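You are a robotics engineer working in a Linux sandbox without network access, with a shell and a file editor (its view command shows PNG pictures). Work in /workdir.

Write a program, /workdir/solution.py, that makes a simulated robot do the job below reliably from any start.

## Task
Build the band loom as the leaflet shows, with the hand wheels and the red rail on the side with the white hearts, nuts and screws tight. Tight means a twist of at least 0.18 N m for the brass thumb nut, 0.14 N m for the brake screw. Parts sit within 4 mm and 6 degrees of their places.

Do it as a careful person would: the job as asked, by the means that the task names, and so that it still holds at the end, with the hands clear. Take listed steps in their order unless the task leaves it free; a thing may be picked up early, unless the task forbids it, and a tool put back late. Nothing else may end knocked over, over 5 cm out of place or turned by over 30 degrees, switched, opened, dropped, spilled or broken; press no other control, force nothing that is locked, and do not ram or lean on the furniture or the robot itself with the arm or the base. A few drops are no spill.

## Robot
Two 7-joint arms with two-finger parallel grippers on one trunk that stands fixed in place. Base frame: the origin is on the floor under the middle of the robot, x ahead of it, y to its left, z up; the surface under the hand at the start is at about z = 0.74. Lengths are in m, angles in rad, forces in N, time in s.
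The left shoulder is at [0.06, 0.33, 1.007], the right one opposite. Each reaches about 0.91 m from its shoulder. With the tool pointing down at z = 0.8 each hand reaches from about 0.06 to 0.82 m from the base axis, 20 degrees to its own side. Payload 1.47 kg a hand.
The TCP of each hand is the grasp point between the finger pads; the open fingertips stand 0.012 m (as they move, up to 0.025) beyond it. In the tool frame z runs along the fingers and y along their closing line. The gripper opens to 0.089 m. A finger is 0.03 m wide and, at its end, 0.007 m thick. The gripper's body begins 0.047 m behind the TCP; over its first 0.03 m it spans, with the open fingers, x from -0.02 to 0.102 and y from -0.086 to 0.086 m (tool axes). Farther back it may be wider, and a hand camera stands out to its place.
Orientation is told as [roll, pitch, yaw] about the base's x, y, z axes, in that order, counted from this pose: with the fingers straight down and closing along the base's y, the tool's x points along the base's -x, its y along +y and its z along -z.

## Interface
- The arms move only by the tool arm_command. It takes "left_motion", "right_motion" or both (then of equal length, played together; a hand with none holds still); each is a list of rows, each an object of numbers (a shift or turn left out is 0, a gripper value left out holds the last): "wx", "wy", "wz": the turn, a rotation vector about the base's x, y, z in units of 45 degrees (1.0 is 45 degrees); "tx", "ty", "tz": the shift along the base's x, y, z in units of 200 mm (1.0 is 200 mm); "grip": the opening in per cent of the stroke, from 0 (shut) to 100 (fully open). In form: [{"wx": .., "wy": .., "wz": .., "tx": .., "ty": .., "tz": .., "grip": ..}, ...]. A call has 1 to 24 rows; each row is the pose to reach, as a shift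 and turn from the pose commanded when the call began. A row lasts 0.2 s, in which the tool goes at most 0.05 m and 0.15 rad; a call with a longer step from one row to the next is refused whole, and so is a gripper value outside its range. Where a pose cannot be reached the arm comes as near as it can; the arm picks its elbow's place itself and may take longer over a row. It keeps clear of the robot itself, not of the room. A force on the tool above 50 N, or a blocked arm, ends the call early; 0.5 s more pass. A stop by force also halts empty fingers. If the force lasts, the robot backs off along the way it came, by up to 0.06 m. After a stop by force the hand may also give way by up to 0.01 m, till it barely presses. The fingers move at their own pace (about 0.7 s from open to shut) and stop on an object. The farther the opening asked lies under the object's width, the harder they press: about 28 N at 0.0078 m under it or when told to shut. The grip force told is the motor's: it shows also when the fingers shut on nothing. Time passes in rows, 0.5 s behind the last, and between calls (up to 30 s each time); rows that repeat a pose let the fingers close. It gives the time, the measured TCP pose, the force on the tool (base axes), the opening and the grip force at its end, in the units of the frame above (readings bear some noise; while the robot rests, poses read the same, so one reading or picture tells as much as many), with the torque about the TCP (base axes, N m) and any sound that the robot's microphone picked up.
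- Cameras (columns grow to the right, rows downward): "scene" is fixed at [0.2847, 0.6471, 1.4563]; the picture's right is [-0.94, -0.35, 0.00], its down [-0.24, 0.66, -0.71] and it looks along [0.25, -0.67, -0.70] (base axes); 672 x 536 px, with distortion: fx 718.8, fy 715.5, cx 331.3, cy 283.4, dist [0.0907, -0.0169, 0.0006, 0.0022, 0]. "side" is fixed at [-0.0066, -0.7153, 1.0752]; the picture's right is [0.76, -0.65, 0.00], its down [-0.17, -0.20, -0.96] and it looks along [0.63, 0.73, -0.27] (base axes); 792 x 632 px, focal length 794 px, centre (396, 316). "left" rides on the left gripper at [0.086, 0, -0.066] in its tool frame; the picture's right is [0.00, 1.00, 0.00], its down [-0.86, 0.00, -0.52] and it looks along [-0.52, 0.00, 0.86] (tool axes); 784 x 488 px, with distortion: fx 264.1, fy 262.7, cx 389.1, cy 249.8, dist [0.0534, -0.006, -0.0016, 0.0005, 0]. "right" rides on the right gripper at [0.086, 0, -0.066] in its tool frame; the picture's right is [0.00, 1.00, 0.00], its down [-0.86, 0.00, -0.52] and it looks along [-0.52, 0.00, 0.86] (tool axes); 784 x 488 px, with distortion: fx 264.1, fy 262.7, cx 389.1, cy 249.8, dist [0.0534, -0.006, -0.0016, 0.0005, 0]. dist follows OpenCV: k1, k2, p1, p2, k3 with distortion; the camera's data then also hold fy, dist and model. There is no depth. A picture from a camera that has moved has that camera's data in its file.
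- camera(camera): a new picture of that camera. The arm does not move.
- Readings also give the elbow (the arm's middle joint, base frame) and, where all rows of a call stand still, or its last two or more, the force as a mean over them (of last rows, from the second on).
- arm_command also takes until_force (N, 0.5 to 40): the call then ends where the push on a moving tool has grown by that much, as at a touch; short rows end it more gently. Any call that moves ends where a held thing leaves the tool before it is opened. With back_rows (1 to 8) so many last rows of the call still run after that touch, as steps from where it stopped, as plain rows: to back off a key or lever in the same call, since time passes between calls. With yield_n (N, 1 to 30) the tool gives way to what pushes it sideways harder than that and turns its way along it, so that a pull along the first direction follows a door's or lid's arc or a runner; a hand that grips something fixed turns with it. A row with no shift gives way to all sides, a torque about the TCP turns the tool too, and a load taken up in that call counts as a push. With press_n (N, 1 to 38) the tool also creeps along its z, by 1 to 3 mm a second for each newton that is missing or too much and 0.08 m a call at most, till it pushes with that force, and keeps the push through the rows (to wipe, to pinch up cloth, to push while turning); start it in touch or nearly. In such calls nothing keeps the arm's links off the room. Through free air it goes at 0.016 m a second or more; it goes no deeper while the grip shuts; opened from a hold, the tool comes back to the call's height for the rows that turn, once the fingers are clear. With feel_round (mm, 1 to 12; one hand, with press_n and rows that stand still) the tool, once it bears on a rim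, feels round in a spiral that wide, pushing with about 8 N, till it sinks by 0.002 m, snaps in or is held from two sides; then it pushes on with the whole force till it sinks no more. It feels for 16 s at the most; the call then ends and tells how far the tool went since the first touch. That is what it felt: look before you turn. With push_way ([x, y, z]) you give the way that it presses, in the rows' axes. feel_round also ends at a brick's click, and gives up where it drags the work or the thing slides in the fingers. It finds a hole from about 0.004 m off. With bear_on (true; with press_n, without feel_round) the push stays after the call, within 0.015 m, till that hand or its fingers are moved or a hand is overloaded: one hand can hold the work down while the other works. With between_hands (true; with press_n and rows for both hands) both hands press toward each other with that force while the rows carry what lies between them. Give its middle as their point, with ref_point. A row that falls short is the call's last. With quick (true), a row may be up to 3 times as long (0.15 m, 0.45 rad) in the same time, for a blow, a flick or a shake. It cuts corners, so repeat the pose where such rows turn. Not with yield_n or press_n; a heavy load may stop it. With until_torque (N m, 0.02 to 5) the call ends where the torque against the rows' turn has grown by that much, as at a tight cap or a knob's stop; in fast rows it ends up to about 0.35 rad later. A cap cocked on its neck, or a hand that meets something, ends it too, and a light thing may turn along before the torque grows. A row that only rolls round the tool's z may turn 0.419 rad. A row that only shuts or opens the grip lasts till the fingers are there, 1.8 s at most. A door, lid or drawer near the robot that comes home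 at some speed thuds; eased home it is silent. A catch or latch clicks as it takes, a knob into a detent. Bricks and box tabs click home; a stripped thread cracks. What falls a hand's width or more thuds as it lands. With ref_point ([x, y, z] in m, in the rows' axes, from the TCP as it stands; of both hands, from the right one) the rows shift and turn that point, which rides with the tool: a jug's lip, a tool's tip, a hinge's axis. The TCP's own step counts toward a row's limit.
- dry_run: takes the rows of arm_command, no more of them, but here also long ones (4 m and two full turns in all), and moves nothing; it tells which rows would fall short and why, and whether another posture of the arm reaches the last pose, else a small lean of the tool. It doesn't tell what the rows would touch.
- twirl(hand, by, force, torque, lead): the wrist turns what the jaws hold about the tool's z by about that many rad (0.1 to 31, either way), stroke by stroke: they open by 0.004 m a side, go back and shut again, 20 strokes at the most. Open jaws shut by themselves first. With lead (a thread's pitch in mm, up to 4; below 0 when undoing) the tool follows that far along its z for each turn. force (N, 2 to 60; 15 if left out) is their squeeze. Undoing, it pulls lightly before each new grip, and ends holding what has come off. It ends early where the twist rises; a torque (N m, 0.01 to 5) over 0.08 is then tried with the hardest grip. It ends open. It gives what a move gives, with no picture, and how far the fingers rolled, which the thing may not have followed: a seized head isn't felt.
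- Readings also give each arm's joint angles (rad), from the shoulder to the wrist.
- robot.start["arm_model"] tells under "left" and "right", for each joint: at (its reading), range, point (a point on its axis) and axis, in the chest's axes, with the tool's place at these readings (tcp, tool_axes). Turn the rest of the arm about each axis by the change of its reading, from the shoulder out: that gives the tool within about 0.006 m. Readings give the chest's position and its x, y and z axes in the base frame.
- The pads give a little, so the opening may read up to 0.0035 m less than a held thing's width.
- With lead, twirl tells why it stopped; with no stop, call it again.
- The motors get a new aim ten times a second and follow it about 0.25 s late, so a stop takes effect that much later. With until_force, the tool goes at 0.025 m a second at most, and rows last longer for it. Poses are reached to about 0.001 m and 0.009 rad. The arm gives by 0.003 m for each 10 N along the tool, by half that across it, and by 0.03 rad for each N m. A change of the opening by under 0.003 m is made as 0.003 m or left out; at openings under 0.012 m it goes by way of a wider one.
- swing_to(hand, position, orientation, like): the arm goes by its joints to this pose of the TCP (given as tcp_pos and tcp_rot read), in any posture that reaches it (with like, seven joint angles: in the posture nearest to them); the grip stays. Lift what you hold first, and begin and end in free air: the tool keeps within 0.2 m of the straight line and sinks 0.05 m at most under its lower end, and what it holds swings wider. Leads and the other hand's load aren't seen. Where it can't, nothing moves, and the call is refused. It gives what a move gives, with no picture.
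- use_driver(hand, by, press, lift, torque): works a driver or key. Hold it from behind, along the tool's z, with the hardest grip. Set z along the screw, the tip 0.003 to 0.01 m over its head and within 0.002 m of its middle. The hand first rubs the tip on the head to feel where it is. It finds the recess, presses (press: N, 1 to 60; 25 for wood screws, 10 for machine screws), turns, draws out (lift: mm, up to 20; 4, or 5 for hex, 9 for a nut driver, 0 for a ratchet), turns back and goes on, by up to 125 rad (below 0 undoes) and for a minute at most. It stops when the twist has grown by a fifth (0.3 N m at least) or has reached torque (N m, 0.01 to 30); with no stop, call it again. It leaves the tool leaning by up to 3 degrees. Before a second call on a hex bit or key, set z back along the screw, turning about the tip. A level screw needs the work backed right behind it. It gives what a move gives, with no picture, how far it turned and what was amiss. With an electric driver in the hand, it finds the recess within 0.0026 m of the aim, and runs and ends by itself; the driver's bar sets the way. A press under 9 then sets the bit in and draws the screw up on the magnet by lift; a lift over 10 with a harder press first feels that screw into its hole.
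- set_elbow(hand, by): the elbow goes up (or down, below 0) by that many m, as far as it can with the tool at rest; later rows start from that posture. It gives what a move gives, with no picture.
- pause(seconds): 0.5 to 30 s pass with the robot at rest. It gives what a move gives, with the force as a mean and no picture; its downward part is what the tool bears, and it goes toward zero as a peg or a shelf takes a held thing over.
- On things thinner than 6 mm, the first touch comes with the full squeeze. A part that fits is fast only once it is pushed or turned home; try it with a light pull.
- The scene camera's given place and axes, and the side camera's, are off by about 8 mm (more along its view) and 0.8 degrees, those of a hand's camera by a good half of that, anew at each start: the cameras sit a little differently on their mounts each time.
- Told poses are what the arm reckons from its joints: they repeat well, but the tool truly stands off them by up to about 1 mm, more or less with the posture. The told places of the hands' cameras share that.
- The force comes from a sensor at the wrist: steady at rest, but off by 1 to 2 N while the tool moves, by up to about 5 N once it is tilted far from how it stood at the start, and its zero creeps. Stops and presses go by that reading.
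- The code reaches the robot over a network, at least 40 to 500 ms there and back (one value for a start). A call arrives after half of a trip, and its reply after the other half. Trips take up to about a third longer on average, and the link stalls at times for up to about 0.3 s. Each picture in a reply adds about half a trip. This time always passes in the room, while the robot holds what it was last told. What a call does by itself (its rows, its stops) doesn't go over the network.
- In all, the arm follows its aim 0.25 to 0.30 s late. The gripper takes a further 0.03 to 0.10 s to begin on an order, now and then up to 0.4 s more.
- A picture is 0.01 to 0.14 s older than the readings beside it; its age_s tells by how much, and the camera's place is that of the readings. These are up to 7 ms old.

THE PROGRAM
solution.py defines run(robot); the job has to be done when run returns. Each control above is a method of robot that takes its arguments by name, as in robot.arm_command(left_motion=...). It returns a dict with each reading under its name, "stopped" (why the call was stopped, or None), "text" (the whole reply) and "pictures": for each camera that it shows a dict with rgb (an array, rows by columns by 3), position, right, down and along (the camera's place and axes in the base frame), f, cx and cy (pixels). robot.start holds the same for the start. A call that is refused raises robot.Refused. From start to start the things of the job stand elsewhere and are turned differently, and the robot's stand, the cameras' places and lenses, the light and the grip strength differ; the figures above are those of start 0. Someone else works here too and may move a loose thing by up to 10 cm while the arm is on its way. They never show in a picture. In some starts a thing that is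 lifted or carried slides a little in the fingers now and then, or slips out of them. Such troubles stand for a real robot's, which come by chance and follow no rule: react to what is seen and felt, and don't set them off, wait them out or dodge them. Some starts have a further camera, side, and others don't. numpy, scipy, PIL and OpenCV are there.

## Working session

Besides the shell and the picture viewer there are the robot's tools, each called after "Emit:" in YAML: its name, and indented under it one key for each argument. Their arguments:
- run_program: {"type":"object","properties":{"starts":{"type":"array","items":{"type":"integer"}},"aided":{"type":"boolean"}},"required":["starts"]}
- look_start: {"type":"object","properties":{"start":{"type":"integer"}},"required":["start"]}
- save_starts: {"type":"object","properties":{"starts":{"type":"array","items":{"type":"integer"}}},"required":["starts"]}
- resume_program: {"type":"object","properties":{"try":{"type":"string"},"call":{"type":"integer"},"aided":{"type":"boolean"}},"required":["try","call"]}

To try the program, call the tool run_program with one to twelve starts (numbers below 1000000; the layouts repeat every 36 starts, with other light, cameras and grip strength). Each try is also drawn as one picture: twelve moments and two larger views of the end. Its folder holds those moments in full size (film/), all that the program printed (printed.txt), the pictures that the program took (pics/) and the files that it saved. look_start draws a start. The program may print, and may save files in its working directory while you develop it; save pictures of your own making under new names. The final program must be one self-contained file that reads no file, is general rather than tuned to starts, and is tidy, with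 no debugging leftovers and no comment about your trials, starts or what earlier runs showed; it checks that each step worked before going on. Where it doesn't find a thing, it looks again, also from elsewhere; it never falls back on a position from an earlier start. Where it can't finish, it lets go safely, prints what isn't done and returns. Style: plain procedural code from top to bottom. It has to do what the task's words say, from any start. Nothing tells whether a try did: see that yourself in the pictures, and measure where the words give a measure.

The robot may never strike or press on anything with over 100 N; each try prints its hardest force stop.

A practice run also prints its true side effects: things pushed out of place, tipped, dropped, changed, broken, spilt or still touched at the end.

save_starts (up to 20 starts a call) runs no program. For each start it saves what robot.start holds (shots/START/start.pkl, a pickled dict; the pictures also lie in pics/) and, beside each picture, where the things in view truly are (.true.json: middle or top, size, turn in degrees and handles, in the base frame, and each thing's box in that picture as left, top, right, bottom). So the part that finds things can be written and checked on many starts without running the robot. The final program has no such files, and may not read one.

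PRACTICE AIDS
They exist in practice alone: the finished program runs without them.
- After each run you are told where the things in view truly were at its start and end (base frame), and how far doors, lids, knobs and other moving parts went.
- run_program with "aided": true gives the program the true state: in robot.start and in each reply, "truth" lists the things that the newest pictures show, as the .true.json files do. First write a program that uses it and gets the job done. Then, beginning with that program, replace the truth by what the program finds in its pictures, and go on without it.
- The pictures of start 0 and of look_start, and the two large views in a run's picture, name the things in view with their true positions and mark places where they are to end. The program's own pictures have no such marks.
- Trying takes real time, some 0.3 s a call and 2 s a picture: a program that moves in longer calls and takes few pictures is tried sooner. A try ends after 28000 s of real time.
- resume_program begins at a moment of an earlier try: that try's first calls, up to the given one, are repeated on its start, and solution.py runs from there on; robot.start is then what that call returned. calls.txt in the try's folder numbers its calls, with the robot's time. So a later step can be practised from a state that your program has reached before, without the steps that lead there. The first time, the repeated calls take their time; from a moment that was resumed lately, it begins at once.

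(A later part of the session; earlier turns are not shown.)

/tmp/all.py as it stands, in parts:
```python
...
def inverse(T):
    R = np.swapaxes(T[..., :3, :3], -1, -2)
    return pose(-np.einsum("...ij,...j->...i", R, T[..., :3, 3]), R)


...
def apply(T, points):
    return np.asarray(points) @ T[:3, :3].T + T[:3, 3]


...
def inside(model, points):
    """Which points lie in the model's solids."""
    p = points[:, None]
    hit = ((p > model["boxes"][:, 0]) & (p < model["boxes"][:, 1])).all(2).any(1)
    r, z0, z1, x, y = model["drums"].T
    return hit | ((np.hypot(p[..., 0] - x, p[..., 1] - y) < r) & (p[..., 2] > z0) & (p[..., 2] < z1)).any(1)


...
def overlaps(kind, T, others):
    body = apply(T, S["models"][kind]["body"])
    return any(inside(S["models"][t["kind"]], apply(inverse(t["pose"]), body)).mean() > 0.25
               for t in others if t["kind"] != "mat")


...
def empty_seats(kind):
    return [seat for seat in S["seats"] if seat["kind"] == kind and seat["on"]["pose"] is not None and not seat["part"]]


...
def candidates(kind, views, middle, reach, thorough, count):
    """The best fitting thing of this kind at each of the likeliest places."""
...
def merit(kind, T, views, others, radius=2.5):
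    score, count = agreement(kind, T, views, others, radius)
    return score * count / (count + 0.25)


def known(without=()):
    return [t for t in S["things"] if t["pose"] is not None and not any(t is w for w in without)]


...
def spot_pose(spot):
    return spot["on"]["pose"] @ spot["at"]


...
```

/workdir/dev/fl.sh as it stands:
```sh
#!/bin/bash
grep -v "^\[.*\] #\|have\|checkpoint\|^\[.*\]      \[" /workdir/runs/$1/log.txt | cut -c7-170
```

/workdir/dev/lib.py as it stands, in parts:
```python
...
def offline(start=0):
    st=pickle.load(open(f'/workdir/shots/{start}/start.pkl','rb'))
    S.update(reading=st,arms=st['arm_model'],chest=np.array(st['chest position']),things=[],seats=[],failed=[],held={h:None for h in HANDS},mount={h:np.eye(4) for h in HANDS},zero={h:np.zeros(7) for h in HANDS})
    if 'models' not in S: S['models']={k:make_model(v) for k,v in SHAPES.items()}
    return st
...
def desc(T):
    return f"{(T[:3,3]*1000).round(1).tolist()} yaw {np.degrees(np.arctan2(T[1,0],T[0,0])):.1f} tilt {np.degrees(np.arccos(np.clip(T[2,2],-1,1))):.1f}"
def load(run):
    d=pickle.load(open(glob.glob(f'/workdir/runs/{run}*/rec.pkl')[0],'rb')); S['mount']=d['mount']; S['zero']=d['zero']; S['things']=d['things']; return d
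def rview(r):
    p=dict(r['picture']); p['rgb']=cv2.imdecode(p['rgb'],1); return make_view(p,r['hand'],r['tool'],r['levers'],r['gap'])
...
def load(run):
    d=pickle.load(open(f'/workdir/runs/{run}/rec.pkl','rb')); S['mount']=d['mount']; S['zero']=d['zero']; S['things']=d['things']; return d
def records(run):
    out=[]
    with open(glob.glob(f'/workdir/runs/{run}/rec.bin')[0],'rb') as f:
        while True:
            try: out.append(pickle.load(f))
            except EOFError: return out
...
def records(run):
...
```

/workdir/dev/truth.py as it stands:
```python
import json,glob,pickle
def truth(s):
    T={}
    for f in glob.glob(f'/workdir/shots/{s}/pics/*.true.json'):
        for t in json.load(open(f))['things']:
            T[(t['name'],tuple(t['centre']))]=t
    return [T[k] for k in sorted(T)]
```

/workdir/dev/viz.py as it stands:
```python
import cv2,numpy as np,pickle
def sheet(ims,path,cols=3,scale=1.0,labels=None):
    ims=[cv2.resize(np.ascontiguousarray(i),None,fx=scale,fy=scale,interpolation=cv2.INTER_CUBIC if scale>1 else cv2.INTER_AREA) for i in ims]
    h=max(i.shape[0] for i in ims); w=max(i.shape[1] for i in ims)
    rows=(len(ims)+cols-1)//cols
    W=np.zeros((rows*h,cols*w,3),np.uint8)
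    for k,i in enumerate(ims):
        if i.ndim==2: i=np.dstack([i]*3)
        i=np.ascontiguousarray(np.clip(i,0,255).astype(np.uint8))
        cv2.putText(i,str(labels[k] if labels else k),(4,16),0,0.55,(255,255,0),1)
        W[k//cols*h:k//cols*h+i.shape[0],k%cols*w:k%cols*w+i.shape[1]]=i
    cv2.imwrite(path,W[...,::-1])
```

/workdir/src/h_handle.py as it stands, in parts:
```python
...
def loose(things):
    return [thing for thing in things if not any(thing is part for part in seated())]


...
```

```bash
cd /workdir; cat src/h_handle.py
```

```text
# ---------------------------------------------------------------- keeping track

def seated():
    return [seat["part"] for seat in S["seats"] if seat["part"]]


def claim(thing):
    """Notes the seat in which a thing sits, or on whose thread it stands."""
    model = S["models"][thing["kind"]]
    for seat in empty_seats(thing["kind"]):
        goal = spot_pose(seat)
        x, y, z = thing["pose"][:3, 3] - goal[:3, 3]
        z -= np.clip(z, -THREAD * bool(seat["torque"]), 0)
        angle = angles_to(model, thing["pose"][:3, :3], goal[None, :3, :3])[0]
        if length(np.array([x, y, z])) < 3 * MM and angle < np.clip(0.2 / model["radius"], 1.5, 8):
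            seat["part"] = thing


def covered(thing):
    """Whether a seated part lies on this one."""
    boxes = placed_boxes(S["models"][thing["kind"]], shifted(thing["pose"], 0.01 * Z))
    return any(gaps(boxes, placed_boxes(S["models"][part["kind"]], part["pose"])).min() < -2 * MM
               for part in seated() if part["pose"][2, 3] > thing["pose"][2, 3] + 5 * MM)


def loose(things):
    return [thing for thing in things if not any(thing is part for part in seated())]


def shift_loom(T):
    """Gives the base a new pose, and with it the parts in their seats."""
    base = every("base")[0]
    back, base["pose"] = inverse(base["pose"]), levelled(T, BASE_Z)
    for part in seated():
        part["pose"] = base["pose"] @ back @ part["pose"]


def refit(thing, views, others):
    """Fits a resting thing anew in close views; gives how well and how fully it shows there, and its pose."""
    kind = thing["kind"]
    flat = laid_flat(S["models"][kind], thing["pose"])
    give = 0.002 if flat is not None and length(step_between(flat, thing["pose"])[3:]) < 0.02 else 0.02
    T = fit_pose(kind, thing["pose"], views, others, (6, 4, 3, 2, 1.5, 1.5), (0.002, 0.002, give / 20, give, give, 0.05))
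    return *agreement(kind, T, views, others), T


def follow_loom(views, held=()):
    """Measures the base anew, for the work may have dragged it; tells how well it shows."""
    base, fits = every("base")[0], []
    model, others, start = S["models"]["base"], known([base]) + list(held), base["pose"]
    x, y, angle = (a.ravel() for a in np.meshgrid(np.arange(-24, 25, 2), np.arange(-24, 25, 2), np.arange(-6, 7)))
    tries, scores = start @ pose(np.c_[x, y, 0 * x] * MM, turn(Z, angle)), np.zeros(len(x))
    for view in views:
        edges = shown_edges(model, start, view, others)[::2]
        if len(edges):
            scores += len(edges) * outline_match(model, tries, prepared(view, "blue", ()), 2 * MM, edges)[1]
    for T, bonus in ((start, 0.03), (tries[np.argmax(scores)], 0)):
        shift_loom(T)
        score, count, T = refit(base, views, others)
        fits.append((score * (count > 0.05) + bonus, T))
    score, T = max(fits, key=lambda fit: fit[0])
    log("loom", np.round([fit[0] for fit in fits], 2), (step_between(start, T) * 1000)[[0, 1, 5]].round(1))
    shift_loom(T if score > SURE else start)
    return score


def lose(thing):
    """Notes that a thing is not known to be where it was."""
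    thing.update(last=thing["pose"], pose=None)
    for seat in S["seats"]:
        if seat["part"] is thing:
            seat["part"] = None


def check_round(views, things):
    """Makes sure that those of the things that are near by are where they were."""
    missing = []
    for thing in things:
        near = [view for view in views if length(view["camera"][:3, 3] - thing["pose"][:3, 3]) < 0.32]
        if near and thing["kind"] not in ("mat", "leaflet", "base"):
            score, count, T = refit(thing, near, known([thing]))
            moved = len(near) > 1 and length(T[:3, 3] - thing["pose"][:3, 3]) > (3 + thing.get("doubts", 0)) * MM
            log("   round", thing["kind"], round(score, 2), round(count, 2), (step_between(thing["pose"], T) * 1000).round(1)) if count > 0.5 and score < 0.45 or len(views) > 1 and not loose([thing]) else None
            if count > 0.5 and (moved or score < 0.28 - 0.14 * thing.get("doubts", 0)):
                missing.append(thing)
    for thing in missing:
        lose(thing)
    if missing:
        raise Trouble(f"the {missing[0]['kind']} does not show where it was")


def find_again(thing):
    """Looks for a thing at its last place, then round it, then everywhere."""
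    last = thing["last"][:3, 3].copy()
    views = look_closer(last, 3, 0.2 + S["models"][thing["kind"]]["size"] / 3)
    find([thing], views, last, 0.012, 0.45 - 0.05 * thing.get("doubts", 0), True)
    if thing["pose"] is None and not seek([thing], views, last, 0.14):
        if thing["kind"] not in GRIPS:
            S["things"] = [other for other in S["things"] if other is not thing]
            return
        seek_everywhere([thing], views, 1)
    stayed = length(thing["pose"][:3, 3] - thing["last"][:3, 3]) < 4 * MM
    thing.update(doubts=thing.get("doubts", 0) + 1 if stayed else 0, views=None)
    claim(thing)
    log("found again", thing["kind"], desc(thing["pose"]), round(thing["merit"], 2), stayed, "loose" if loose([thing]) else "seated")


def check_loom():
    """Looks at the loom from several sides, follows it if it was moved, and checks the parts that lie uppermost."""
    base = every("base")[0]
    views = look_closer(on_base(0, 0, 20), 3, 0.24)
    if follow_loom(views) < SURE:
        things, S["things"] = S["things"], [thing for thing in S["things"] if thing["kind"] == "mat"]
        fits = [c for c in candidates("base", views, base["pose"][:3, 3], 0.13, False, 2) if c["merit"] > 0.25]
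        S["things"] = things
        if fits:
            shift_loom(aligned(S["models"]["base"], base["pose"], max(fits, key=lambda c: c["merit"])["pose"]))
            follow_loom(views)
    check_round(views, [part for part in seated() if not covered(part)])


def locate(spot, view, held=()):
    """Measures in a picture what a spot is on; tells whether that shows."""
    under = spot["on"]
    if under["kind"] == "mat":
        return True
    if follow_loom([view], held) < SURE and under["kind"] == "base":
        return False
    if under["kind"] != "base":
        score, _, T = refit(under, [view], known([under]) + list(held))
        log("ref", round(score, 2), (step_between(under["pose"], T) * 1000).round(1))
        if score < LIKELY:
            return False
        under["pose"] = T
    return True


# ---------------------------------------------------------------- picking up and setting down

def reach_in(hand, tool):
    """Goes the last stretch along the fingers; tells whether they got there without meeting anything."""
    rows = [backed(tool, d * MM) for d in (10, 7.5, 5, 2.5, 0)]
    stopped = move(hand, backed(tool, 0.04), rest=1) or move(hand, rows, until_force=4)
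    return not stopped or length(step_between(tool, tool_pose(hand))[:3]) < 3 * MM


def back_off(hand, gap):
    grip(hand, gap)
    move(hand, backed(tool_pose(hand), APPROACH), pace=0.4, rest=1)


def pick_up(way):
    """Looks at the part from close by, grips it and lifts it."""
    hand, thing, gap = way["hand"], way["thing"], way["width"] + way["play"]
    travel(hand, backed(way["take"], APPROACH), gap)
    view = take_view(hand)
    score, _, T = refit(thing, [view], known([thing]))
    step = step_between(thing["pose"], T)
    log("pick", thing["kind"], round(score, 2), (step * 1000).round(1), desc(T))
    if score < 0.48 - 0.12 * thing.get("doubts", 0) or length(step[:3]) > 5 * MM * (1 + thing.get("doubts", 0)):
        lose(thing)
        raise Trouble(f"the {thing['kind']} does not show where it was")
    tool, thing["pose"] = T @ inverse(thing["pose"]) @ way["take"], T
    check_round([view], loose(known([thing])))
    depth, reached = depth_of(thing), reach_in(hand, tool)
    if reached:
        grip(hand, 0)
    lose(thing)
    if not reached or not -2.8 * MM < finger_gap(hand) - way["width"] < 1.2 * MM:
        S["failed"].append((hand, way["take"]))
        back_off(hand, gap)
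        raise Trouble(f"the {thing['kind']} was not gripped as planned")
    off = apply(inverse(tool_pose(hand)), tool[:3, 3]) * [1, 0, 1]
    thing.update(in_hand=pose(off) @ inverse(way["grip"]), width=finger_gap(hand), doubts=0)
    S["held"][hand] = thing
    if move(hand, shifted(tool_pose(hand), Z * (depth + HOVER)), pace=0.3):
        raise Trouble(f"the {thing['kind']} could not be lifted")


def see_in_hand(hand, view, doubt=0.1):
    """Measures how the part sits between the fingers; a slide has to fit better than no slide by the doubt."""
    thing, tool, others = S["held"][hand], view["tool"], known()
    kind, start, view = thing["kind"], view["tool"] @ thing["in_hand"], dict(view, gap=view["gap"] + 3 * MM)
    model, level = S["models"][kind], unit(np.cross(tool[:3, 1], Z))
    axes = np.stack([level, tool[:3, 1], np.cross(level, tool[:3, 1])], 1)
    pad = pose(apply(tool, Z * (tip_reach(thing["width"]) - 6 * MM)), axes)
    expected = len(shown_edges(model, start, view, others))

    def fit(shift, angle, spread, doubt):
        guess = pad @ pose(np.array(shift) * MM, turn(Y, angle)) @ inverse(pad) @ start
        T = fit_pose(kind, guess, [view], others, (5, 4, 3, 2), (7e-4, 1e-3, spread[0], 0.003, spread[1], 0.003), axes)
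        aside, across, rise, _, angle, _ = step_between(np.eye(4), inverse(pad) @ T @ inverse(start) @ pad)
        shown = min(len(shown_edges(model, T, view, others)) / max(expected, 1), 1)
        cost = doubt * (2 if -rise < 2 * MM and abs(angle) < 0.1 else 1) + 15 * abs(aside) + max(-4 * rise, 30 * rise)
        return agreement(kind, T, [view], others)[0] * shown - cost - 0.35 * abs(angle), across / MM, T

    fits = [fit((aside, across, 0), 0, (15e-5, 0.002), 0) for aside in (-1.5, 0, 1.5) for across in (-1.5, 0, 1.5)]
    across = max(fits, key=lambda fit: fit[0])[1]
    fits += [fit((0, across, -drop), angle, (0.004, 0.04), doubt)
             for drop in (-3, 0, 3, 6, 10, 15) for angle in (0, -6, 6, -13, 13, -22, 22)]
    worth, _, T = max(fits, key=lambda fit: fit[0])
    log("in hand", *[f"{f[0]:.2f} {(step_between(np.eye(4), inverse(pad) @ f[2] @ inverse(start) @ pad) * 1000)[[0, 1, 2, 4]].round(1)}" for f in (max(fits[:9], key=lambda fit: fit[0]), max(fits[9:], key=lambda fit: fit[0]))], "SLID" * bool(worth > max(f[0] for f in fits[:9])))
    if worth > 0.22:
        thing["in_hand"] = inverse(tool) @ T
    return worth


def line_up(way, doubt):
    """Holds the part over its spot and measures both in one picture; gives the tool pose that seats it."""
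    hand, thing, spot, tool = way["hand"], way["thing"], way["spot"], way["put"]
    model, checked = S["models"][thing["kind"]], False
    for _ in range(5):
        tool = aligned(model, tool @ thing["in_hand"], spot_pose(spot)) @ inverse(thing["in_hand"])
        if length(step_between(tool, way["put"]) * np.repeat([1, 0.05], 3)) > 5 * MM and np.isinf(efforts(
                tool[None], way["width"] + PLAY / 2, spot["depth"], obstacles())[HANDS.index(hand), 0]):
            raise Trouble(f"the {thing['kind']} has slid too far in the fingers")
        travel(hand, shifted(tool, Z * (spot["depth"] + HOVER)))
        view = take_view(hand)
        see_in_hand(hand, view, doubt)
        if not locate(spot, view, [dict(thing, pose=view["tool"] @ thing["in_hand"])]) and not checked:
            check_loom()
            checked = True
            continue
        better = aligned(model, tool @ thing["in_hand"], spot_pose(spot)) @ inverse(thing["in_hand"])
        step = step_between(tool, better)
        if length(step[:3]) < 4 * MM and length(step[3:]) < 0.07:
            return better
    raise Trouble(f"the {thing['kind']} could not be lined up")


def sink(hand, goal, level=np.inf):
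    """Lowers the tool gently onto a pose till it bears; below the level, it makes sure that it didn't just graze."""
    while True:
        rises = np.arange(tool_pose(hand)[2, 3] - goal[2, 3], 0, -1.25 * MM)[1:]
        stopped = move(hand, shifted(goal, np.outer(np.r_[rises, 0], Z)), until_force=4)
        if not stopped or tool_pose(hand)[2, 3] > level - 0.7 * MM:
            return
        level = tool_pose(hand)[2, 3]


def lower(hand, tool, depth):
    """Lowers the part into its seat; tells how much too high it ends.

    Where it meets a rim, it is lifted a little and tried at the likeliest place that has not failed yet.
    """
    across = unit(tool[:3, 1] * [1, 1, 0])
    grid = np.stack(np.meshgrid(np.arange(-16, 17), np.arange(-12, 13)), 2) * 0.2
    prior, shifts = np.exp(-length(grid / [0.8, 0.6])), MM * grid @ [np.cross(Z, across), across]
    aim, lift, level, tries = tool, depth + HOVER, np.inf, 0
    while True:
        move(hand, [pose([*tool_pose(hand)[:2, 3], tool[2, 3] + lift], tool[:3, :3]), shifted(aim, lift * Z)], rest=1)
        sink(hand, shifted(aim, -5 * MM * Z), tool[2, 3] + level)
        here = tool_pose(hand)[:3, 3]
        left, tries = here[2] - tool[2, 3], tries - 1
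        log("left", round(left * 1000, 1), "aim, at", (np.array([np.cross(Z, across), across]) @ np.c_[aim[:3, 3] - tool[:3, 3], here - tool[:3, 3]] * 1000).T.ravel().round(1), S["reading"][hand + "_contact_force"])
        if left < level - 3 * MM:
            level, aims, chances, tries = left, shifted(aim, shifts), prior, 6 if left < SLACK else 32
        if left < 2 * MM or not tries:
            return left
        chances = chances * (1 - 0.85 * np.exp(-(length(aims[..., :2, 3] - here[:2]) / (0.55 * MM)) ** 4))
        aim, lift = aims.reshape(-1, 4, 4)[np.argmax(cv2.GaussianBlur(chances, (0, 0), 2))], left + 2.5 * MM


def let_go(hand, gap):
    thing = S["held"][hand]
    thing["pose"], S["held"][hand] = tool_pose(hand) @ thing["in_hand"], None
    back_off(hand, gap)


def set_down(way):
    """Sets the held part in its spot, lets go, and sees that it stays there."""
    hand, thing, spot, left = way["hand"], way["thing"], way["spot"], 0
    for doubt in (0.1, 0.03):
        tool = line_up(way, doubt)
        if spot["depth"]:
            left = lower(hand, tool, spot["depth"])
        else:
            sink(hand, shifted(tool, -0.015 * Z))
        if left < SLACK:
            break
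        move(hand, shifted(tool_pose(hand), Z * (spot["depth"] + HOVER - left)), pace=0.2)
    else:
        raise Trouble(f"the {thing['kind']} did not go in")
    let_go(hand, way["width"] + way["play"])
    view = take_view(hand)
    shown = locate(spot, view, [thing])
    thing["pose"] = aligned(S["models"][thing["kind"]], thing["pose"], spot_pose(spot))
    score, _, T = refit(thing, [view], known([thing]))
    step = step_between(thing["pose"], T)
    log("placed", round(score, 2), (step * 1000).round(1))
    if "torque" in spot:
        spot.update(tight=not spot["torque"], turned=0)
    if not shown or left > 3 * MM or score < 0.35 or length(step[:3]) > 2.5 * MM or length(step[3:]) > 0.08:
        lose(thing)
        raise Trouble(f"the {thing['kind']} needs a second look")
    if spot["on"]["kind"] == "mat" or "rail" in thing["kind"]:
        thing["pose"] = T
    claim(thing)
    check_round([view], loose(known([thing])))


def put_aside(hand):
    """Sets the held part down on the mat or back in its holder; failing that, on what is under it."""
    thing, mat, around = S["held"][hand], every("mat")[0], obstacles()
    see_in_hand(hand, take_view(hand))
    grips = dict(tools=inverse(thing["in_hand"])[None], widths=np.array([thing["width"]]))
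    spots = stopovers(thing, around)
    if thing["kind"] in HOLDERS and any(length(holder["pose"][:2, 3] - thing["last"][:2, 3]) < 0.01
                                        for holder in every(HOLDERS[thing["kind"]])):
        spots.append(make_spot(mat, inverse(mat["pose"]) @ thing["last"], 0.018))
    ways = []
    for spot in spots:
        costs, tools = (a[HANDS.index(hand), 0] for a in holds(thing["kind"], spot, around, grips, np.array([True]), PLAY / 2))
        ways.append(dict(cost=costs + 3 * length(tools[:3, 3] - tool_pose(hand)[:3, 3]) - 100 * spot["depth"], hand=hand,
                         thing=thing, spot=spot, put=tools, width=thing["width"], play=PLAY / 2))
    ways.sort(key=lambda way: way["cost"])
    for way in [way for way in ways if way["cost"] < 99][:2]:
        try:
            return set_down(way)
        except Trouble:
            if not S["held"][hand]:
                raise
    if ways:
        travel(hand, pose([*spot_pose(ways[0]["spot"])[:2, 3], max(tool_pose(hand)[2, 3], 0.87)], tool_pose(hand)[:3, :3]))
    let_down(hand)


def let_down(hand):
    """Lowers the held part till it bears on whatever is under it, and lets go."""
    thing = S["held"][hand]
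    sink(hand, shifted(tool_pose(hand), Z * (TABLE_Z - tool_pose(hand)[2, 3])))
    let_go(hand, thing["width"] + PLAY)
    lose(thing)


def fasten(seat):
    """Grips a nut or screw that stands on its thread from above, and turns it till it is tight."""
    thing, kind = seat["part"], seat["kind"]
    radius, underside = S["models"][kind]["drums"][0, :2]
    gap, rise = 2 * radius + PLAY, underside + 2 * MM + tip_reach(2 * radius) - THREAD
    tools = pose(spot_pose(seat)[:3, 3] + rise * Z, turn(Z, np.arange(0, 360, 15)) @ TOOL_AT_ZERO)
    costs = efforts(tools, gap, HOVER, obstacles([thing]))
    k, g = np.unravel_index(np.argmin(costs), costs.shape)
    if np.isinf(costs[k, g]):
        raise Blocked(f"the {kind} can't be reached from above")
    hand = HANDS[k]
    travel(hand, backed(tools[g], APPROACH), gap)
    on_thread(seat, take_view(hand))
    home, stopped = pose(spot_pose(seat)[:3, 3] + rise * Z, tools[g, :3, :3]), None
    if not reach_in(hand, backed(home, THREAD - thread_run(seat))):
        stopped = "the fingers met something"
        S["failed"].append((hand, tools[g]))
    for _ in range(0 if stopped else 4):
        reply = command("twirl", hand=hand, by=15, lead=PITCH / MM, torque=seat["torque"])
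        stopped, seat["turned"] = reply["stopped"], seat["turned"] + abs(reply["fingers rolled"])
        if stopped:
            break
        if tool_pose(hand)[2, 3] < home[2, 3] + 0.5 * MM:
            move(hand, backed(tool_pose(hand), 2.5 * MM))
    back_off(hand, gap)
    log("turned", seat["turned"])
    drop = on_thread(seat, take_view(hand))
    if "torque" not in str(stopped) or max(drop, thread_run(seat)) < 0.75 * THREAD:
        lose(thing)
        raise Trouble(f"the {kind} is not tight: {stopped}")
    seat["tight"], thing["pose"] = True, aligned(S["models"][kind], thing["pose"], shifted(spot_pose(seat), -THREAD * Z))


def thread_run(seat):
    """How far the turns made so far should have taken a nut or screw down its thread."""
    return min(seat["turned"] * PITCH / (2 * np.pi), THREAD)


def on_thread(seat, view):
    """Makes sure that a nut or screw is on its thread, and measures how far down it is."""
    thing, kind = seat["part"], seat["kind"]
    shown, axis, others = locate(seat, view), spot_pose(seat), known([thing])
    fits = [fit_pose(kind, shifted(axis, -drop * Z), [view], others, (4, 3, 2, 1.5, 1.5), (4e-4, 4e-4, 0.004, 0.01, 0.01, 1e-4))
            for drop in np.arange(0, 1.1 * THREAD, THREAD / 2)]
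    score, T = max(((agreement(kind, T, [view], others)[0], T) for T in fits), key=lambda fit: fit[0])
    log("on thread", round(score, 2), (step_between(axis, T) * 1000).round(1), desc(T))
    thing["pose"] = shifted(axis, -thread_run(seat) * Z)
    if score * (shown or thing.get("doubts", 0) > 0) < 0.3 - 0.1 * thing.get("doubts", 0):
        lose(thing)
        raise Trouble(f"the {kind} does not show on its thread")
    return axis[2, 3] - T[2, 3]
```

```bash
cd /workdir; bash dev/fl.sh 016_start77 | head -120; cat dev/lib.py
```

```text
 202] PLAN notched post left 1.7 final
 211] pick notched post 0.82 [-0.4 -0.2 -0.   0.3 -0.1  3.9] [801.6, 330.8, 782.4] yaw 38.4 tilt 0.0
 220] in hand 0.76 [-0.5 -0.4  0.   1. ] 0.57 [-0.3 -0.4 -0.3  7.4] 
 220] loom [0.89 0.86] [-0.2 -0.1 -1. ]
 231] left 0.1 aim, at [ 0.   0.  -0.2  0.1] [0.6, -0.7, 0.4]
 233] loom [0.82 0.79] [-0.2 -0.1  0.5]
 233] placed 0.83 [ 0.2  0.3 -0.   0.1 -0.  -9.7]
 233] PLAN notched post left 1.5 final
 238] pick notched post 0.69 [ 0.4  0.4  0.  -0.1  0.   2.1] [720.8, 444.3, 782.4] yaw 81.8 tilt 0.0
 252] in hand 0.55 [2.3 0.1 0.  0.2] 0.44 [  0.8   0.1  -3.2 135.9] 
 252] loom [0.88 0.85] [ 0.9  0.4 -1. ]
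 262] left 0.5 aim, at [0.  0.  0.1 0.1] [0.2, -0.3, 0.0]
 264] loom [0.86 0.83] [-0.2 -0.   1.3]
 264] placed 0.72 [ 0.  -0.1 -0.  -0.  -0.1  4. ]
 264] PLAN notched post left 1.7 final
 271] pick notched post 0.86 [ 0.2 -0.2  0.   0.1  0.1  0.6] [776.3, 376.6, 781.7] yaw 32.6 tilt 0.0
 283] in hand 0.57 [0.5 0.6 0.  0.1] 0.41 [  0.6   0.6  -2.2 -52.2] 
 283] loom [0.9  0.87] [-0.4  0.4  0.9]
 290] left 15.3 aim, at [0.  0.  0.1 0.4] [-0.2, -0.7, 0.0]
 293] left 15.7 aim, at [-0.2 -0.2 -0.5 -0.4] [0.3, -0.1, 0.0]
 300] left -0.1 aim, at [ 0.6 -0.2  0.9 -0.3] [0.4, -0.6, 0.0]
 302] loom [0.9  0.87] [-0.  -0.2 -0.1]
 302] placed 0.75 [ 0.2  0.1  0.  -0.1  0.  -9.1]
 302] PLAN notched post left 2.3 final
 307] pick notched post 0.71 [ -0.2   0.1   0.   -0.1   0.1 -10.3] [856.8, 453.7, 774.4] yaw 15.4 tilt 0.0
 319] in hand 0.54 [0.6 0.3 0.  0.8] 0.51 [ 0.6  0.2 -2.7 71.4] 
 319] loom [0.9  0.87] [ 0.4  0.1 -1.6]
 325] left 16.1 aim, at [ 0.   0.  -0.4 -0.1] [-0.3, 0.3, -0.2]
 328] left 15.8 aim, at [ 0.4 -0.   0.1  0.2] [0.0, 0.4, 0.2]
 331] left 15.9 aim, at [ 0.6 -0.2 -0.   0.1] [-0.2, 0.4, -0.6]
 334] left 15.8 aim, at [ 0.8 -0.2  1.  -0. ] [-0.2, 0.0, -0.6]
 337] left 15.9 aim, at [ 0.2 -0.8  0.3  0.1] [-0.3, 0.3, -0.6]
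 340] left 17.1 aim, at [ 0.2 -0.8  0.1 -1. ] [-0.3, 0.4, -0.6]
 346] left 3.1 aim, at [-1.   0.4 -0.9  0.5] [0.6, -0.3, 0.0]
 349] left 2.9 aim, at [-1.6  0.4 -1.7  0.4] [-0.8, -0.4, -0.8]
 352] left 6.1 aim, at [-0.4  0.2 -1.6 -0.5] [-1.9, 2.1, -1.5]
 354] left 8.2 aim, at [-0.2  0.4 -1.3 -0.2] [-0.9, 0.7, -0.8]
 359] left 1.6 aim, at [-0.2  0.4 -1.1  0.2] [1.7, 2.3, -0.4]
 362] loom [0.91 0.88] [-0.6  0.1 -1.9]
 362] placed 0.79 [-0.3 -0.   0.   0.2  0.  -3.3]
 362] PLAN grooved post left 1.8 final
 370] pick grooved post 0.88 [ 0.5 -0.3 -0.   0.   0.1 -1.7] [709.6, 525.8, 782.5] yaw -2.0 tilt 0.0
 381] in hand 0.42 [ 1.  -1.1 -0.   0.3] 0.59 [ 1.1 -1.  -5.  27.2] SLID
 381] loom [0.7  0.67] [ 0.1 -0.3  0.5]
 383] in hand 0.83 [ 0.2  0.4 -0.1 -0.1] 0.68 [ 0.5  0.5 -2.7 -1.4] 
 383] loom [0.7  0.67] [-0.1 -0.3 -0. ]
 410] left 0.1 aim, at [ 0.   0.  -0.2  0. ] [0.9, -0.4, 0.3]
 413] loom [0.81 0.78] [ 0.1 -0.1  0.2]
 413] placed 0.91 [ 0.1  0.3 -0.   0.1  0.1  1.6]
 413] PLAN grooved post left 1.6 final
 416] pick grooved post 0.87 [ 0.3 -0.1  0.  -0.1  0.1 -8.3] [703.7, 382.4, 782.7] yaw 126.9 tilt 0.0
 423] TROUBLE the grooved post slipped out of the fingers
 431] found again grooved post [657.9, 348.9, 765.1] yaw 125.9 tilt 90.0 0.71 False loose
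 431] PLAN grooved post left 5.5 stop
 437] pick grooved post 0.73 [ 1.9  0.9  0.1  0.2 -0.2 -5.1] [659.7, 349.8, 765.1] yaw 125.6 tilt 90.0
 449] in hand 0.58 [ 2.7  0.   0.1 -0.2] 0.36 [  2.6   0.1   0.2 -11.7] 
 457] placed 0.76 [-0.6  0.3  0.  -0.3 -0.8 -8.1]
 457] PLAN grooved post left 1.6 final
 466] pick grooved post 0.75 [ 0.6 -0.9  0.  -0.2  0.4 17.9] [610.2, 354.7, 782.0] yaw -179.5 tilt 0.0
 476] in hand 0.69 [ 1.3 -0.9  0.   0.2] 0.48 [ 1.1 -0.9  0.2 -3.6] 
 476] loom [0.92 0.89] [0.3 0.2 0.3]
 502] left 3.9 aim, at [0.  0.  0.  0.2] [0.5, -0.5, 0.0]
 505] left 4.0 aim, at [-0.2 -0.4  0.1 -0.4] [0.5, -1.0, 0.1]
 508] left 3.6 aim, at [-0.8  0.  -0.3 -0.2] [3.1, -0.3, -0.8]
 511] left 3.7 aim, at [0.8 0.2 0.3 0.4] [0.2, 0.2, -0.4]
 514] left 3.8 aim, at [-1.   0.2 -0.4  0.1] [0.4, 0.5, -0.3]
 517] left 4.6 aim, at [ 1.  -0.2  0.4  0.2] [-2.1, -0.3, -1.1]
 519] left 6.4 aim, at [ 1.2 -0.2  1.1  0.1] [0.0, -0.1, -0.8]
 522] loom [0.83 0.8 ] [ 0.9 -0.   0.7]
 522] placed 0.84 [ 0.1  0.1  0.  -0.1  0.2 -3.3]
 522] TROUBLE the grooved post needs a second look
 531] loom [0.68 0.65] [-0.   0.  -0.9]
 531]    round notched post 0.77 1.9 [ -0.5   0.6   0.    0.1   0.  -13.4]
 531]    round notched post 0.68 1.79 [-0.   0.3  0.  -0.2  0.  -6.6]
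 531]    round notched post 0.72 2.41 [-0.3  0.2  0.   0.2  0.2  2.4]
 531]    round notched post 0.74 2.33 [-0.4 -0.3  0.   0.1  0.1 -5.4]
 531]    round grooved post 0.78 2.3 [-0.1  0.4  0.1  0.1 -0.3  3.1]
 694] TROUBLE the grooved post was not found
 734] loom [0.66 0.63] [-0.1  0.1 -0.5]
 734]    round notched post 0.72 1.55 [  0.2   0.3  -0.   -0.5   0.2 -16.8]
 734]    round notched post 0.67 1.72 [-0.2 -0.2 -0.  -0.4  0.1 -5.5]
 734]    round notched post 0.72 1.62 [-0.   0.1 -0.   0.2 -0.   3.4]
 734]    round notched post 0.75 2.33 [-0.4 -0.2 -0.   0.6 -0.1 -1.7]
 734]    round grooved post 0.83 2.27 [ 0.1  0.3 -0.   0.3 -0.4  4.2]
 886] TROUBLE the grooved post was not found
 924] loom [0.66 0.63] [0.1 0.1 0.4]
 924]    round notched post 0.73 1.55 [ -0.1   0.7  -0.   -0.3   0.3 -17.5]
 924]    round notched post 0.67 1.73 [-0.1 -0.1  0.  -0.1 -0.2 -7.9]
 924]    round notched post 0.73 1.62 [-0.   0.3 -0.   0.3 -0.1 13.4]
 924]    round notched post 0.75 2.34 [-0.4 -0.4  0.   0.4  0.1 -1.5]
 924]    round grooved post 0.81 2.27 [ 0.1  0.4  0.   0.3 -0.4  1. ]
1115] found again grooved post [738.0, -315.7, 755.2] yaw 97.5 tilt 90.0 0.35 False loose
1115] TROUBLE no way to grip the grooved post was found
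1115] TROUBLE no way to grip the grooved post was found
1115] TROUBLE no way to grip the grooved post was found
1115] TROUBLE no way to grip the grooved post was found
1115] TROUBLE no way to grip the grooved post was found
1115] TROUBLE no way to grip the grooved post was found
1122] END
"""dev: load the src modules into one namespace"""
import glob,sys,pickle,time,numpy as np,cv2
sys.path.insert(0,'/workdir/dev')
for _f in sorted(glob.glob('/workdir/src/*.py')):
    exec(compile(open(_f).read(),_f,'exec'),globals())
from viz import sheet
np.set_printoptions(precision=4,suppress=True,linewidth=170)
def offline(start=0):
    st=pickle.load(open(f'/workdir/shots/{start}/start.pkl','rb'))
    S.update(reading=st,arms=st['arm_model'],chest=np.array(st['chest position']),things=[],seats=[],failed=[],held={h:None for h in HANDS},mount={h:np.eye(4) for h in HANDS},zero={h:np.zeros(7) for h in HANDS})
    if 'models' not in S: S['models']={k:make_model(v) for k,v in SHAPES.items()}
    return st
def old_views(path,he=None):
    out=[]
    for p in pickle.load(open(path,'rb')):
        h=p['cam']
        if h not in HANDS: continue
        S['reading']=p['reading']
        if he is not None:
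            e=np.load(he); S['mount'][h]=pose(e[3:],Rotation.from_rotvec(e[:3]).as_matrix().T)
        out.append(make_view(p,h,tool_pose(h),finger_gap(h)))
    return out
def overlay(view,things,sc=1,crop=None,others=(),size=None,pad=15):
    im=np.clip(view['rgb'],0,255).astype(np.uint8); lo=np.zeros(2,int)
    H,W=im.shape[:2]
    if crop is not None:
        m=S['models'][crop['kind']]; uv=project(view,apply(crop['pose'],m['edges'][:,:3]))[0]
        lo=np.clip(uv.min(0)-pad,0,[W-10,H-10]).astype(int); hi=np.clip(uv.max(0)+pad,lo+10,[W,H]).astype(int)
        im=im[lo[1]:hi[1],lo[0]:hi[0]]
        if size: sc=size/max(im.shape[:2])
    im=np.ascontiguousarray(cv2.resize(im,None,fx=sc,fy=sc,interpolation=cv2.INTER_CUBIC))
    for t in things:
        if t['pose'] is None: continue
        e=shown_edges(S['models'][t['kind']],t['pose'],view,[o for o in others if o is not t and o['pose'] is not None])
        if not len(e): continue
        for q in (project(view,apply(t['pose'],e[:,:3]))[0]-lo+0.5)*sc-0.5:
            cv2.circle(im,(int(round(q[0])),int(round(q[1]))),1 if sc>1.1 else 0,(255,0,255),-1)
    return im
def desc(T):
    return f"{(T[:3,3]*1000).round(1).tolist()} yaw {np.degrees(np.arctan2(T[1,0],T[0,0])):.1f} tilt {np.degrees(np.arccos(np.clip(T[2,2],-1,1))):.1f}"
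def load(run):
    d=pickle.load(open(glob.glob(f'/workdir/runs/{run}*/rec.pkl')[0],'rb')); S['mount']=d['mount']; S['zero']=d['zero']; S['things']=d['things']; return d
def rview(r):
    p=dict(r['picture']); p['rgb']=cv2.imdecode(p['rgb'],1); return make_view(p,r['hand'],r['tool'],r['levers'],r['gap'])
from truth import truth
NAMES={'wooden washer':'washer','brake rail':'red rail','plain rail':'blue rail','rigid heddle':'heddle','brass thumb nut':'nut','brake screw':'screw'}
def true_list(s): return [dict(t,kind=NAMES.get(t['name'],t['name'])) for t in truth(s%36)]
SURV=['007_start0','007_start5']+[f'008_start{s}' for s in (2,3,6,8,9,12,16,19,21,30)]
def load(run):
    d=pickle.load(open(f'/workdir/runs/{run}/rec.pkl','rb')); S['mount']=d['mount']; S['zero']=d['zero']; S['things']=d['things']; return d
def records(run):
    out=[]
    with open(glob.glob(f'/workdir/runs/{run}/rec.bin')[0],'rb') as f:
        while True:
            try: out.append(pickle.load(f))
            except EOFError: return out
def at(r):
    S['mount']=r['mount']; S['zero']=r['zero']; S['things']=r['things']; return rview(r)
def runs(prefix): 
    import os
    return sorted(os.path.basename(p) for p in glob.glob('/workdir/runs/'+prefix+'*'))
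_records=records
def records(run):
    R=_records(run)
    if run.startswith('012'):
        c=pickle.load(open('/workdir/dev/cal012.pkl','rb'))[run]
        for r in R:
            r['mount'],r['zero']=c['mount'],c['zero']
            for t in r['things']:
                if t['kind']=='base' and t['pose'] is not None: t['pose']=levelled(t['pose'],BASE_Z)
    return R
def surveyed(R): return next(i for i,r in enumerate(R) if sum(t['kind']=='screw' and t['pose'] is not None for t in r['things'])==2)
```

```bash
cd /workdir/dev; cat > r1.py <<'E'
import lib
from lib import *
offline(5)
R=records('016_start77')
i0=[i for i,r in enumerate(R) if sum(t['kind']=='grooved post' and t['pose'] is None for t in r['things'])==1 and r['held'] is None and r['call']>0]
print([(i,R[i]['call']) for i in i0][:60])
E
python3 r1.py; grep -n "needs a second" -A22 /workdir/runs/016_start77/log.txt | cut -c1-150; ls /workdir/runs/016_start77
```

```text
[(47, 190), (48, 192), (49, 194), (56, 241), (57, 243), (58, 245), (59, 247), (60, 249), (61, 251), (62, 253), (63, 255), (64, 257), (65, 259), (66, 263), (67, 265), (68, 267), (69, 270), (70, 272), (71, 274), (72, 276), (73, 278), (74, 280), (75, 282), (76, 284), (77, 286), (78, 290), (79, 292), (80, 294), (81, 296), (82, 298), (83, 300), (84, 302), (85, 304), (86, 306), (87, 309), (88, 311), (89, 313), (90, 315), (91, 317), (92, 319), (93, 323), (94, 325), (95, 327), (96, 329), (97, 331), (98, 333), (99, 335), (100, 337), (101, 339), (102, 341), (103, 343), (104, 345), (105, 347), (106, 352), (107, 354), (108, 356), (109, 358), (110, 360), (111, 362), (112, 364)]
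342:[ 823  522] TROUBLE the grooved post needs a second look
343-[ 824  524] #240 arm_c l n=4  p=[637.9, 156.4, 956.8] r=[9, -1, -179] F=[0.0, 0.0, -0.4] gap=88.5 q357=[0.1, 0.1, 0.2] 
344-[ 825  524] #241 picture 56 left
345-[ 827  528] #242 arm_c l n=16  p=[635.3, 154.4, 956.7] r=[-9, -1, 89] F=[0.2, 0.3, -0.4] gap=88.5 q357=[0.3, -0.2, -1.2] 
346-[ 828  528] #243 picture 57 left
347-[ 830  531] #244 arm_c l n=13  p=[633.8, 130.9, 958.1] r=[0, -19, 0] F=[0.2, 0.1, -0.2] gap=88.5 q357=[0.5, -0.4, -2.5] 
348-[ 831  531] #245 picture 58 left
349-[ 831  531] loom [0.68 0.65] [-0.   0.  -0.9]
350-[ 831  531]    round notched post 0.77 1.9 [ -0.5   0.6   0.    0.1   0.  -13.4]
351-[ 831  531]    round notched post 0.68 1.79 [-0.   0.3  0.  -0.2  0.  -6.6]
352-[ 831  531]    round notched post 0.72 2.41 [-0.3  0.2  0.   0.2  0.2  2.4]
353-[ 831  531]    round notched post 0.74 2.33 [-0.4 -0.3  0.   0.1  0.1 -5.4]
354-[ 831  531]    round grooved post 0.78 2.3 [-0.1  0.4  0.1  0.1 -0.3  3.1]
355-[ 833  534] #246 arm_c l n=7  p=[613.4, 164.6, 943.0] r=[-9, -1, 29] F=[0.2, 0.1, -0.4] gap=88.5 q357=[0.5, -0.1, -2.3] 
356-[ 834  534] #247 picture 59 left
357-[ 837  538] #248 arm_c l n=16  p=[613.7, 189.1, 936.0] r=[16, 5, 123] F=[0.0, 0.1, -0.5] gap=88.5 q357=[0.2, 0.1, -0.9] 
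358-[ 837  538] #249 picture 60 left
359-[ 840  542] #250 arm_c l n=14  p=[543.5, 181.1, 927.3] r=[28, -3, -147] F=[0.1, 0.1, -0.3] gap=88.5 q357=[0.2, 0.7, 0.3] 
360-[ 841  542] #251 picture 61 left
361-[ 846  548] #252 arm_c l n=10  p=[514.5, 497.4, 916.2] r=[0, -3, -120] F=[0.0, -0.1, -0.4] gap=88.5 q357=[-0.1, 0.1, 0.6] 
362-[ 847  548] #253 picture 62 left
363-[ 849  550] #254 arm_c l n=9  p=[756.9, 474.9, 894.7] r=[18, 14, -115] F=[0.3, 0.3, -0.4] gap=88.5 q357=[-0.1, 0.1, 0.8] 
364-[ 850  550] #255 picture 63 left
calls.txt
film
film.png
log.txt
pics
printed.txt
rec.bin
solution.py
state103.pkl
state124.pkl
state161.pkl
state182.pkl
state194.pkl
state208.pkl
state471.pkl
state71.pkl
state87.pkl
```

```bash
cd /workdir/dev; cat > r1.py <<'E'
import lib
from lib import *
lib.log=print
offline(5)
R=records('016_start77')
S.update(pickle.load(open('/workdir/runs/016_start77/state471.pkl','rb')))
# the last grooved post is the false positive
g=[t for t in S['things'] if t['kind']=='grooved post']
for t in g: print(desc(t['pose']))
bad=[t for t in g if loose([t])][0]; bad['pose']=None
views=[rview(R[i]) for i in (59,60,61)]
seat=empty_seats('grooved post')[0]; T=spot_pose(seat); print(desc(T))
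print('overlaps',overlaps('grooved post',T,known()), [ (t['kind'],inside(S['models'][t['kind']],apply(inverse(t['pose']),apply(T,S['models']['grooved post']['body']))).mean()) for t in known() if t['kind']=='base'])
print('merit',merit('grooved post',T,views,known()))
for c in candidates('grooved post',views,T[:3,3],0.012,True,3): print(round(c['merit'],2),desc(c['pose']),overlaps('grooved post',c['pose'],known()))
E
python3 r1.py
```

```text
[738.0, -315.7, 755.2] yaw 97.5 tilt 90.0
[719.8, 130.3, 790.0] yaw 89.8 tilt 180.0
[601.8, 130.8, 790.0] yaw 89.8 tilt 0.0
overlaps True [('base', np.float64(0.2833333333333333))]
merit 0.729815291933381
0.78 [602.1, 131.0, 790.5] yaw 89.5 tilt 0.0 True
```

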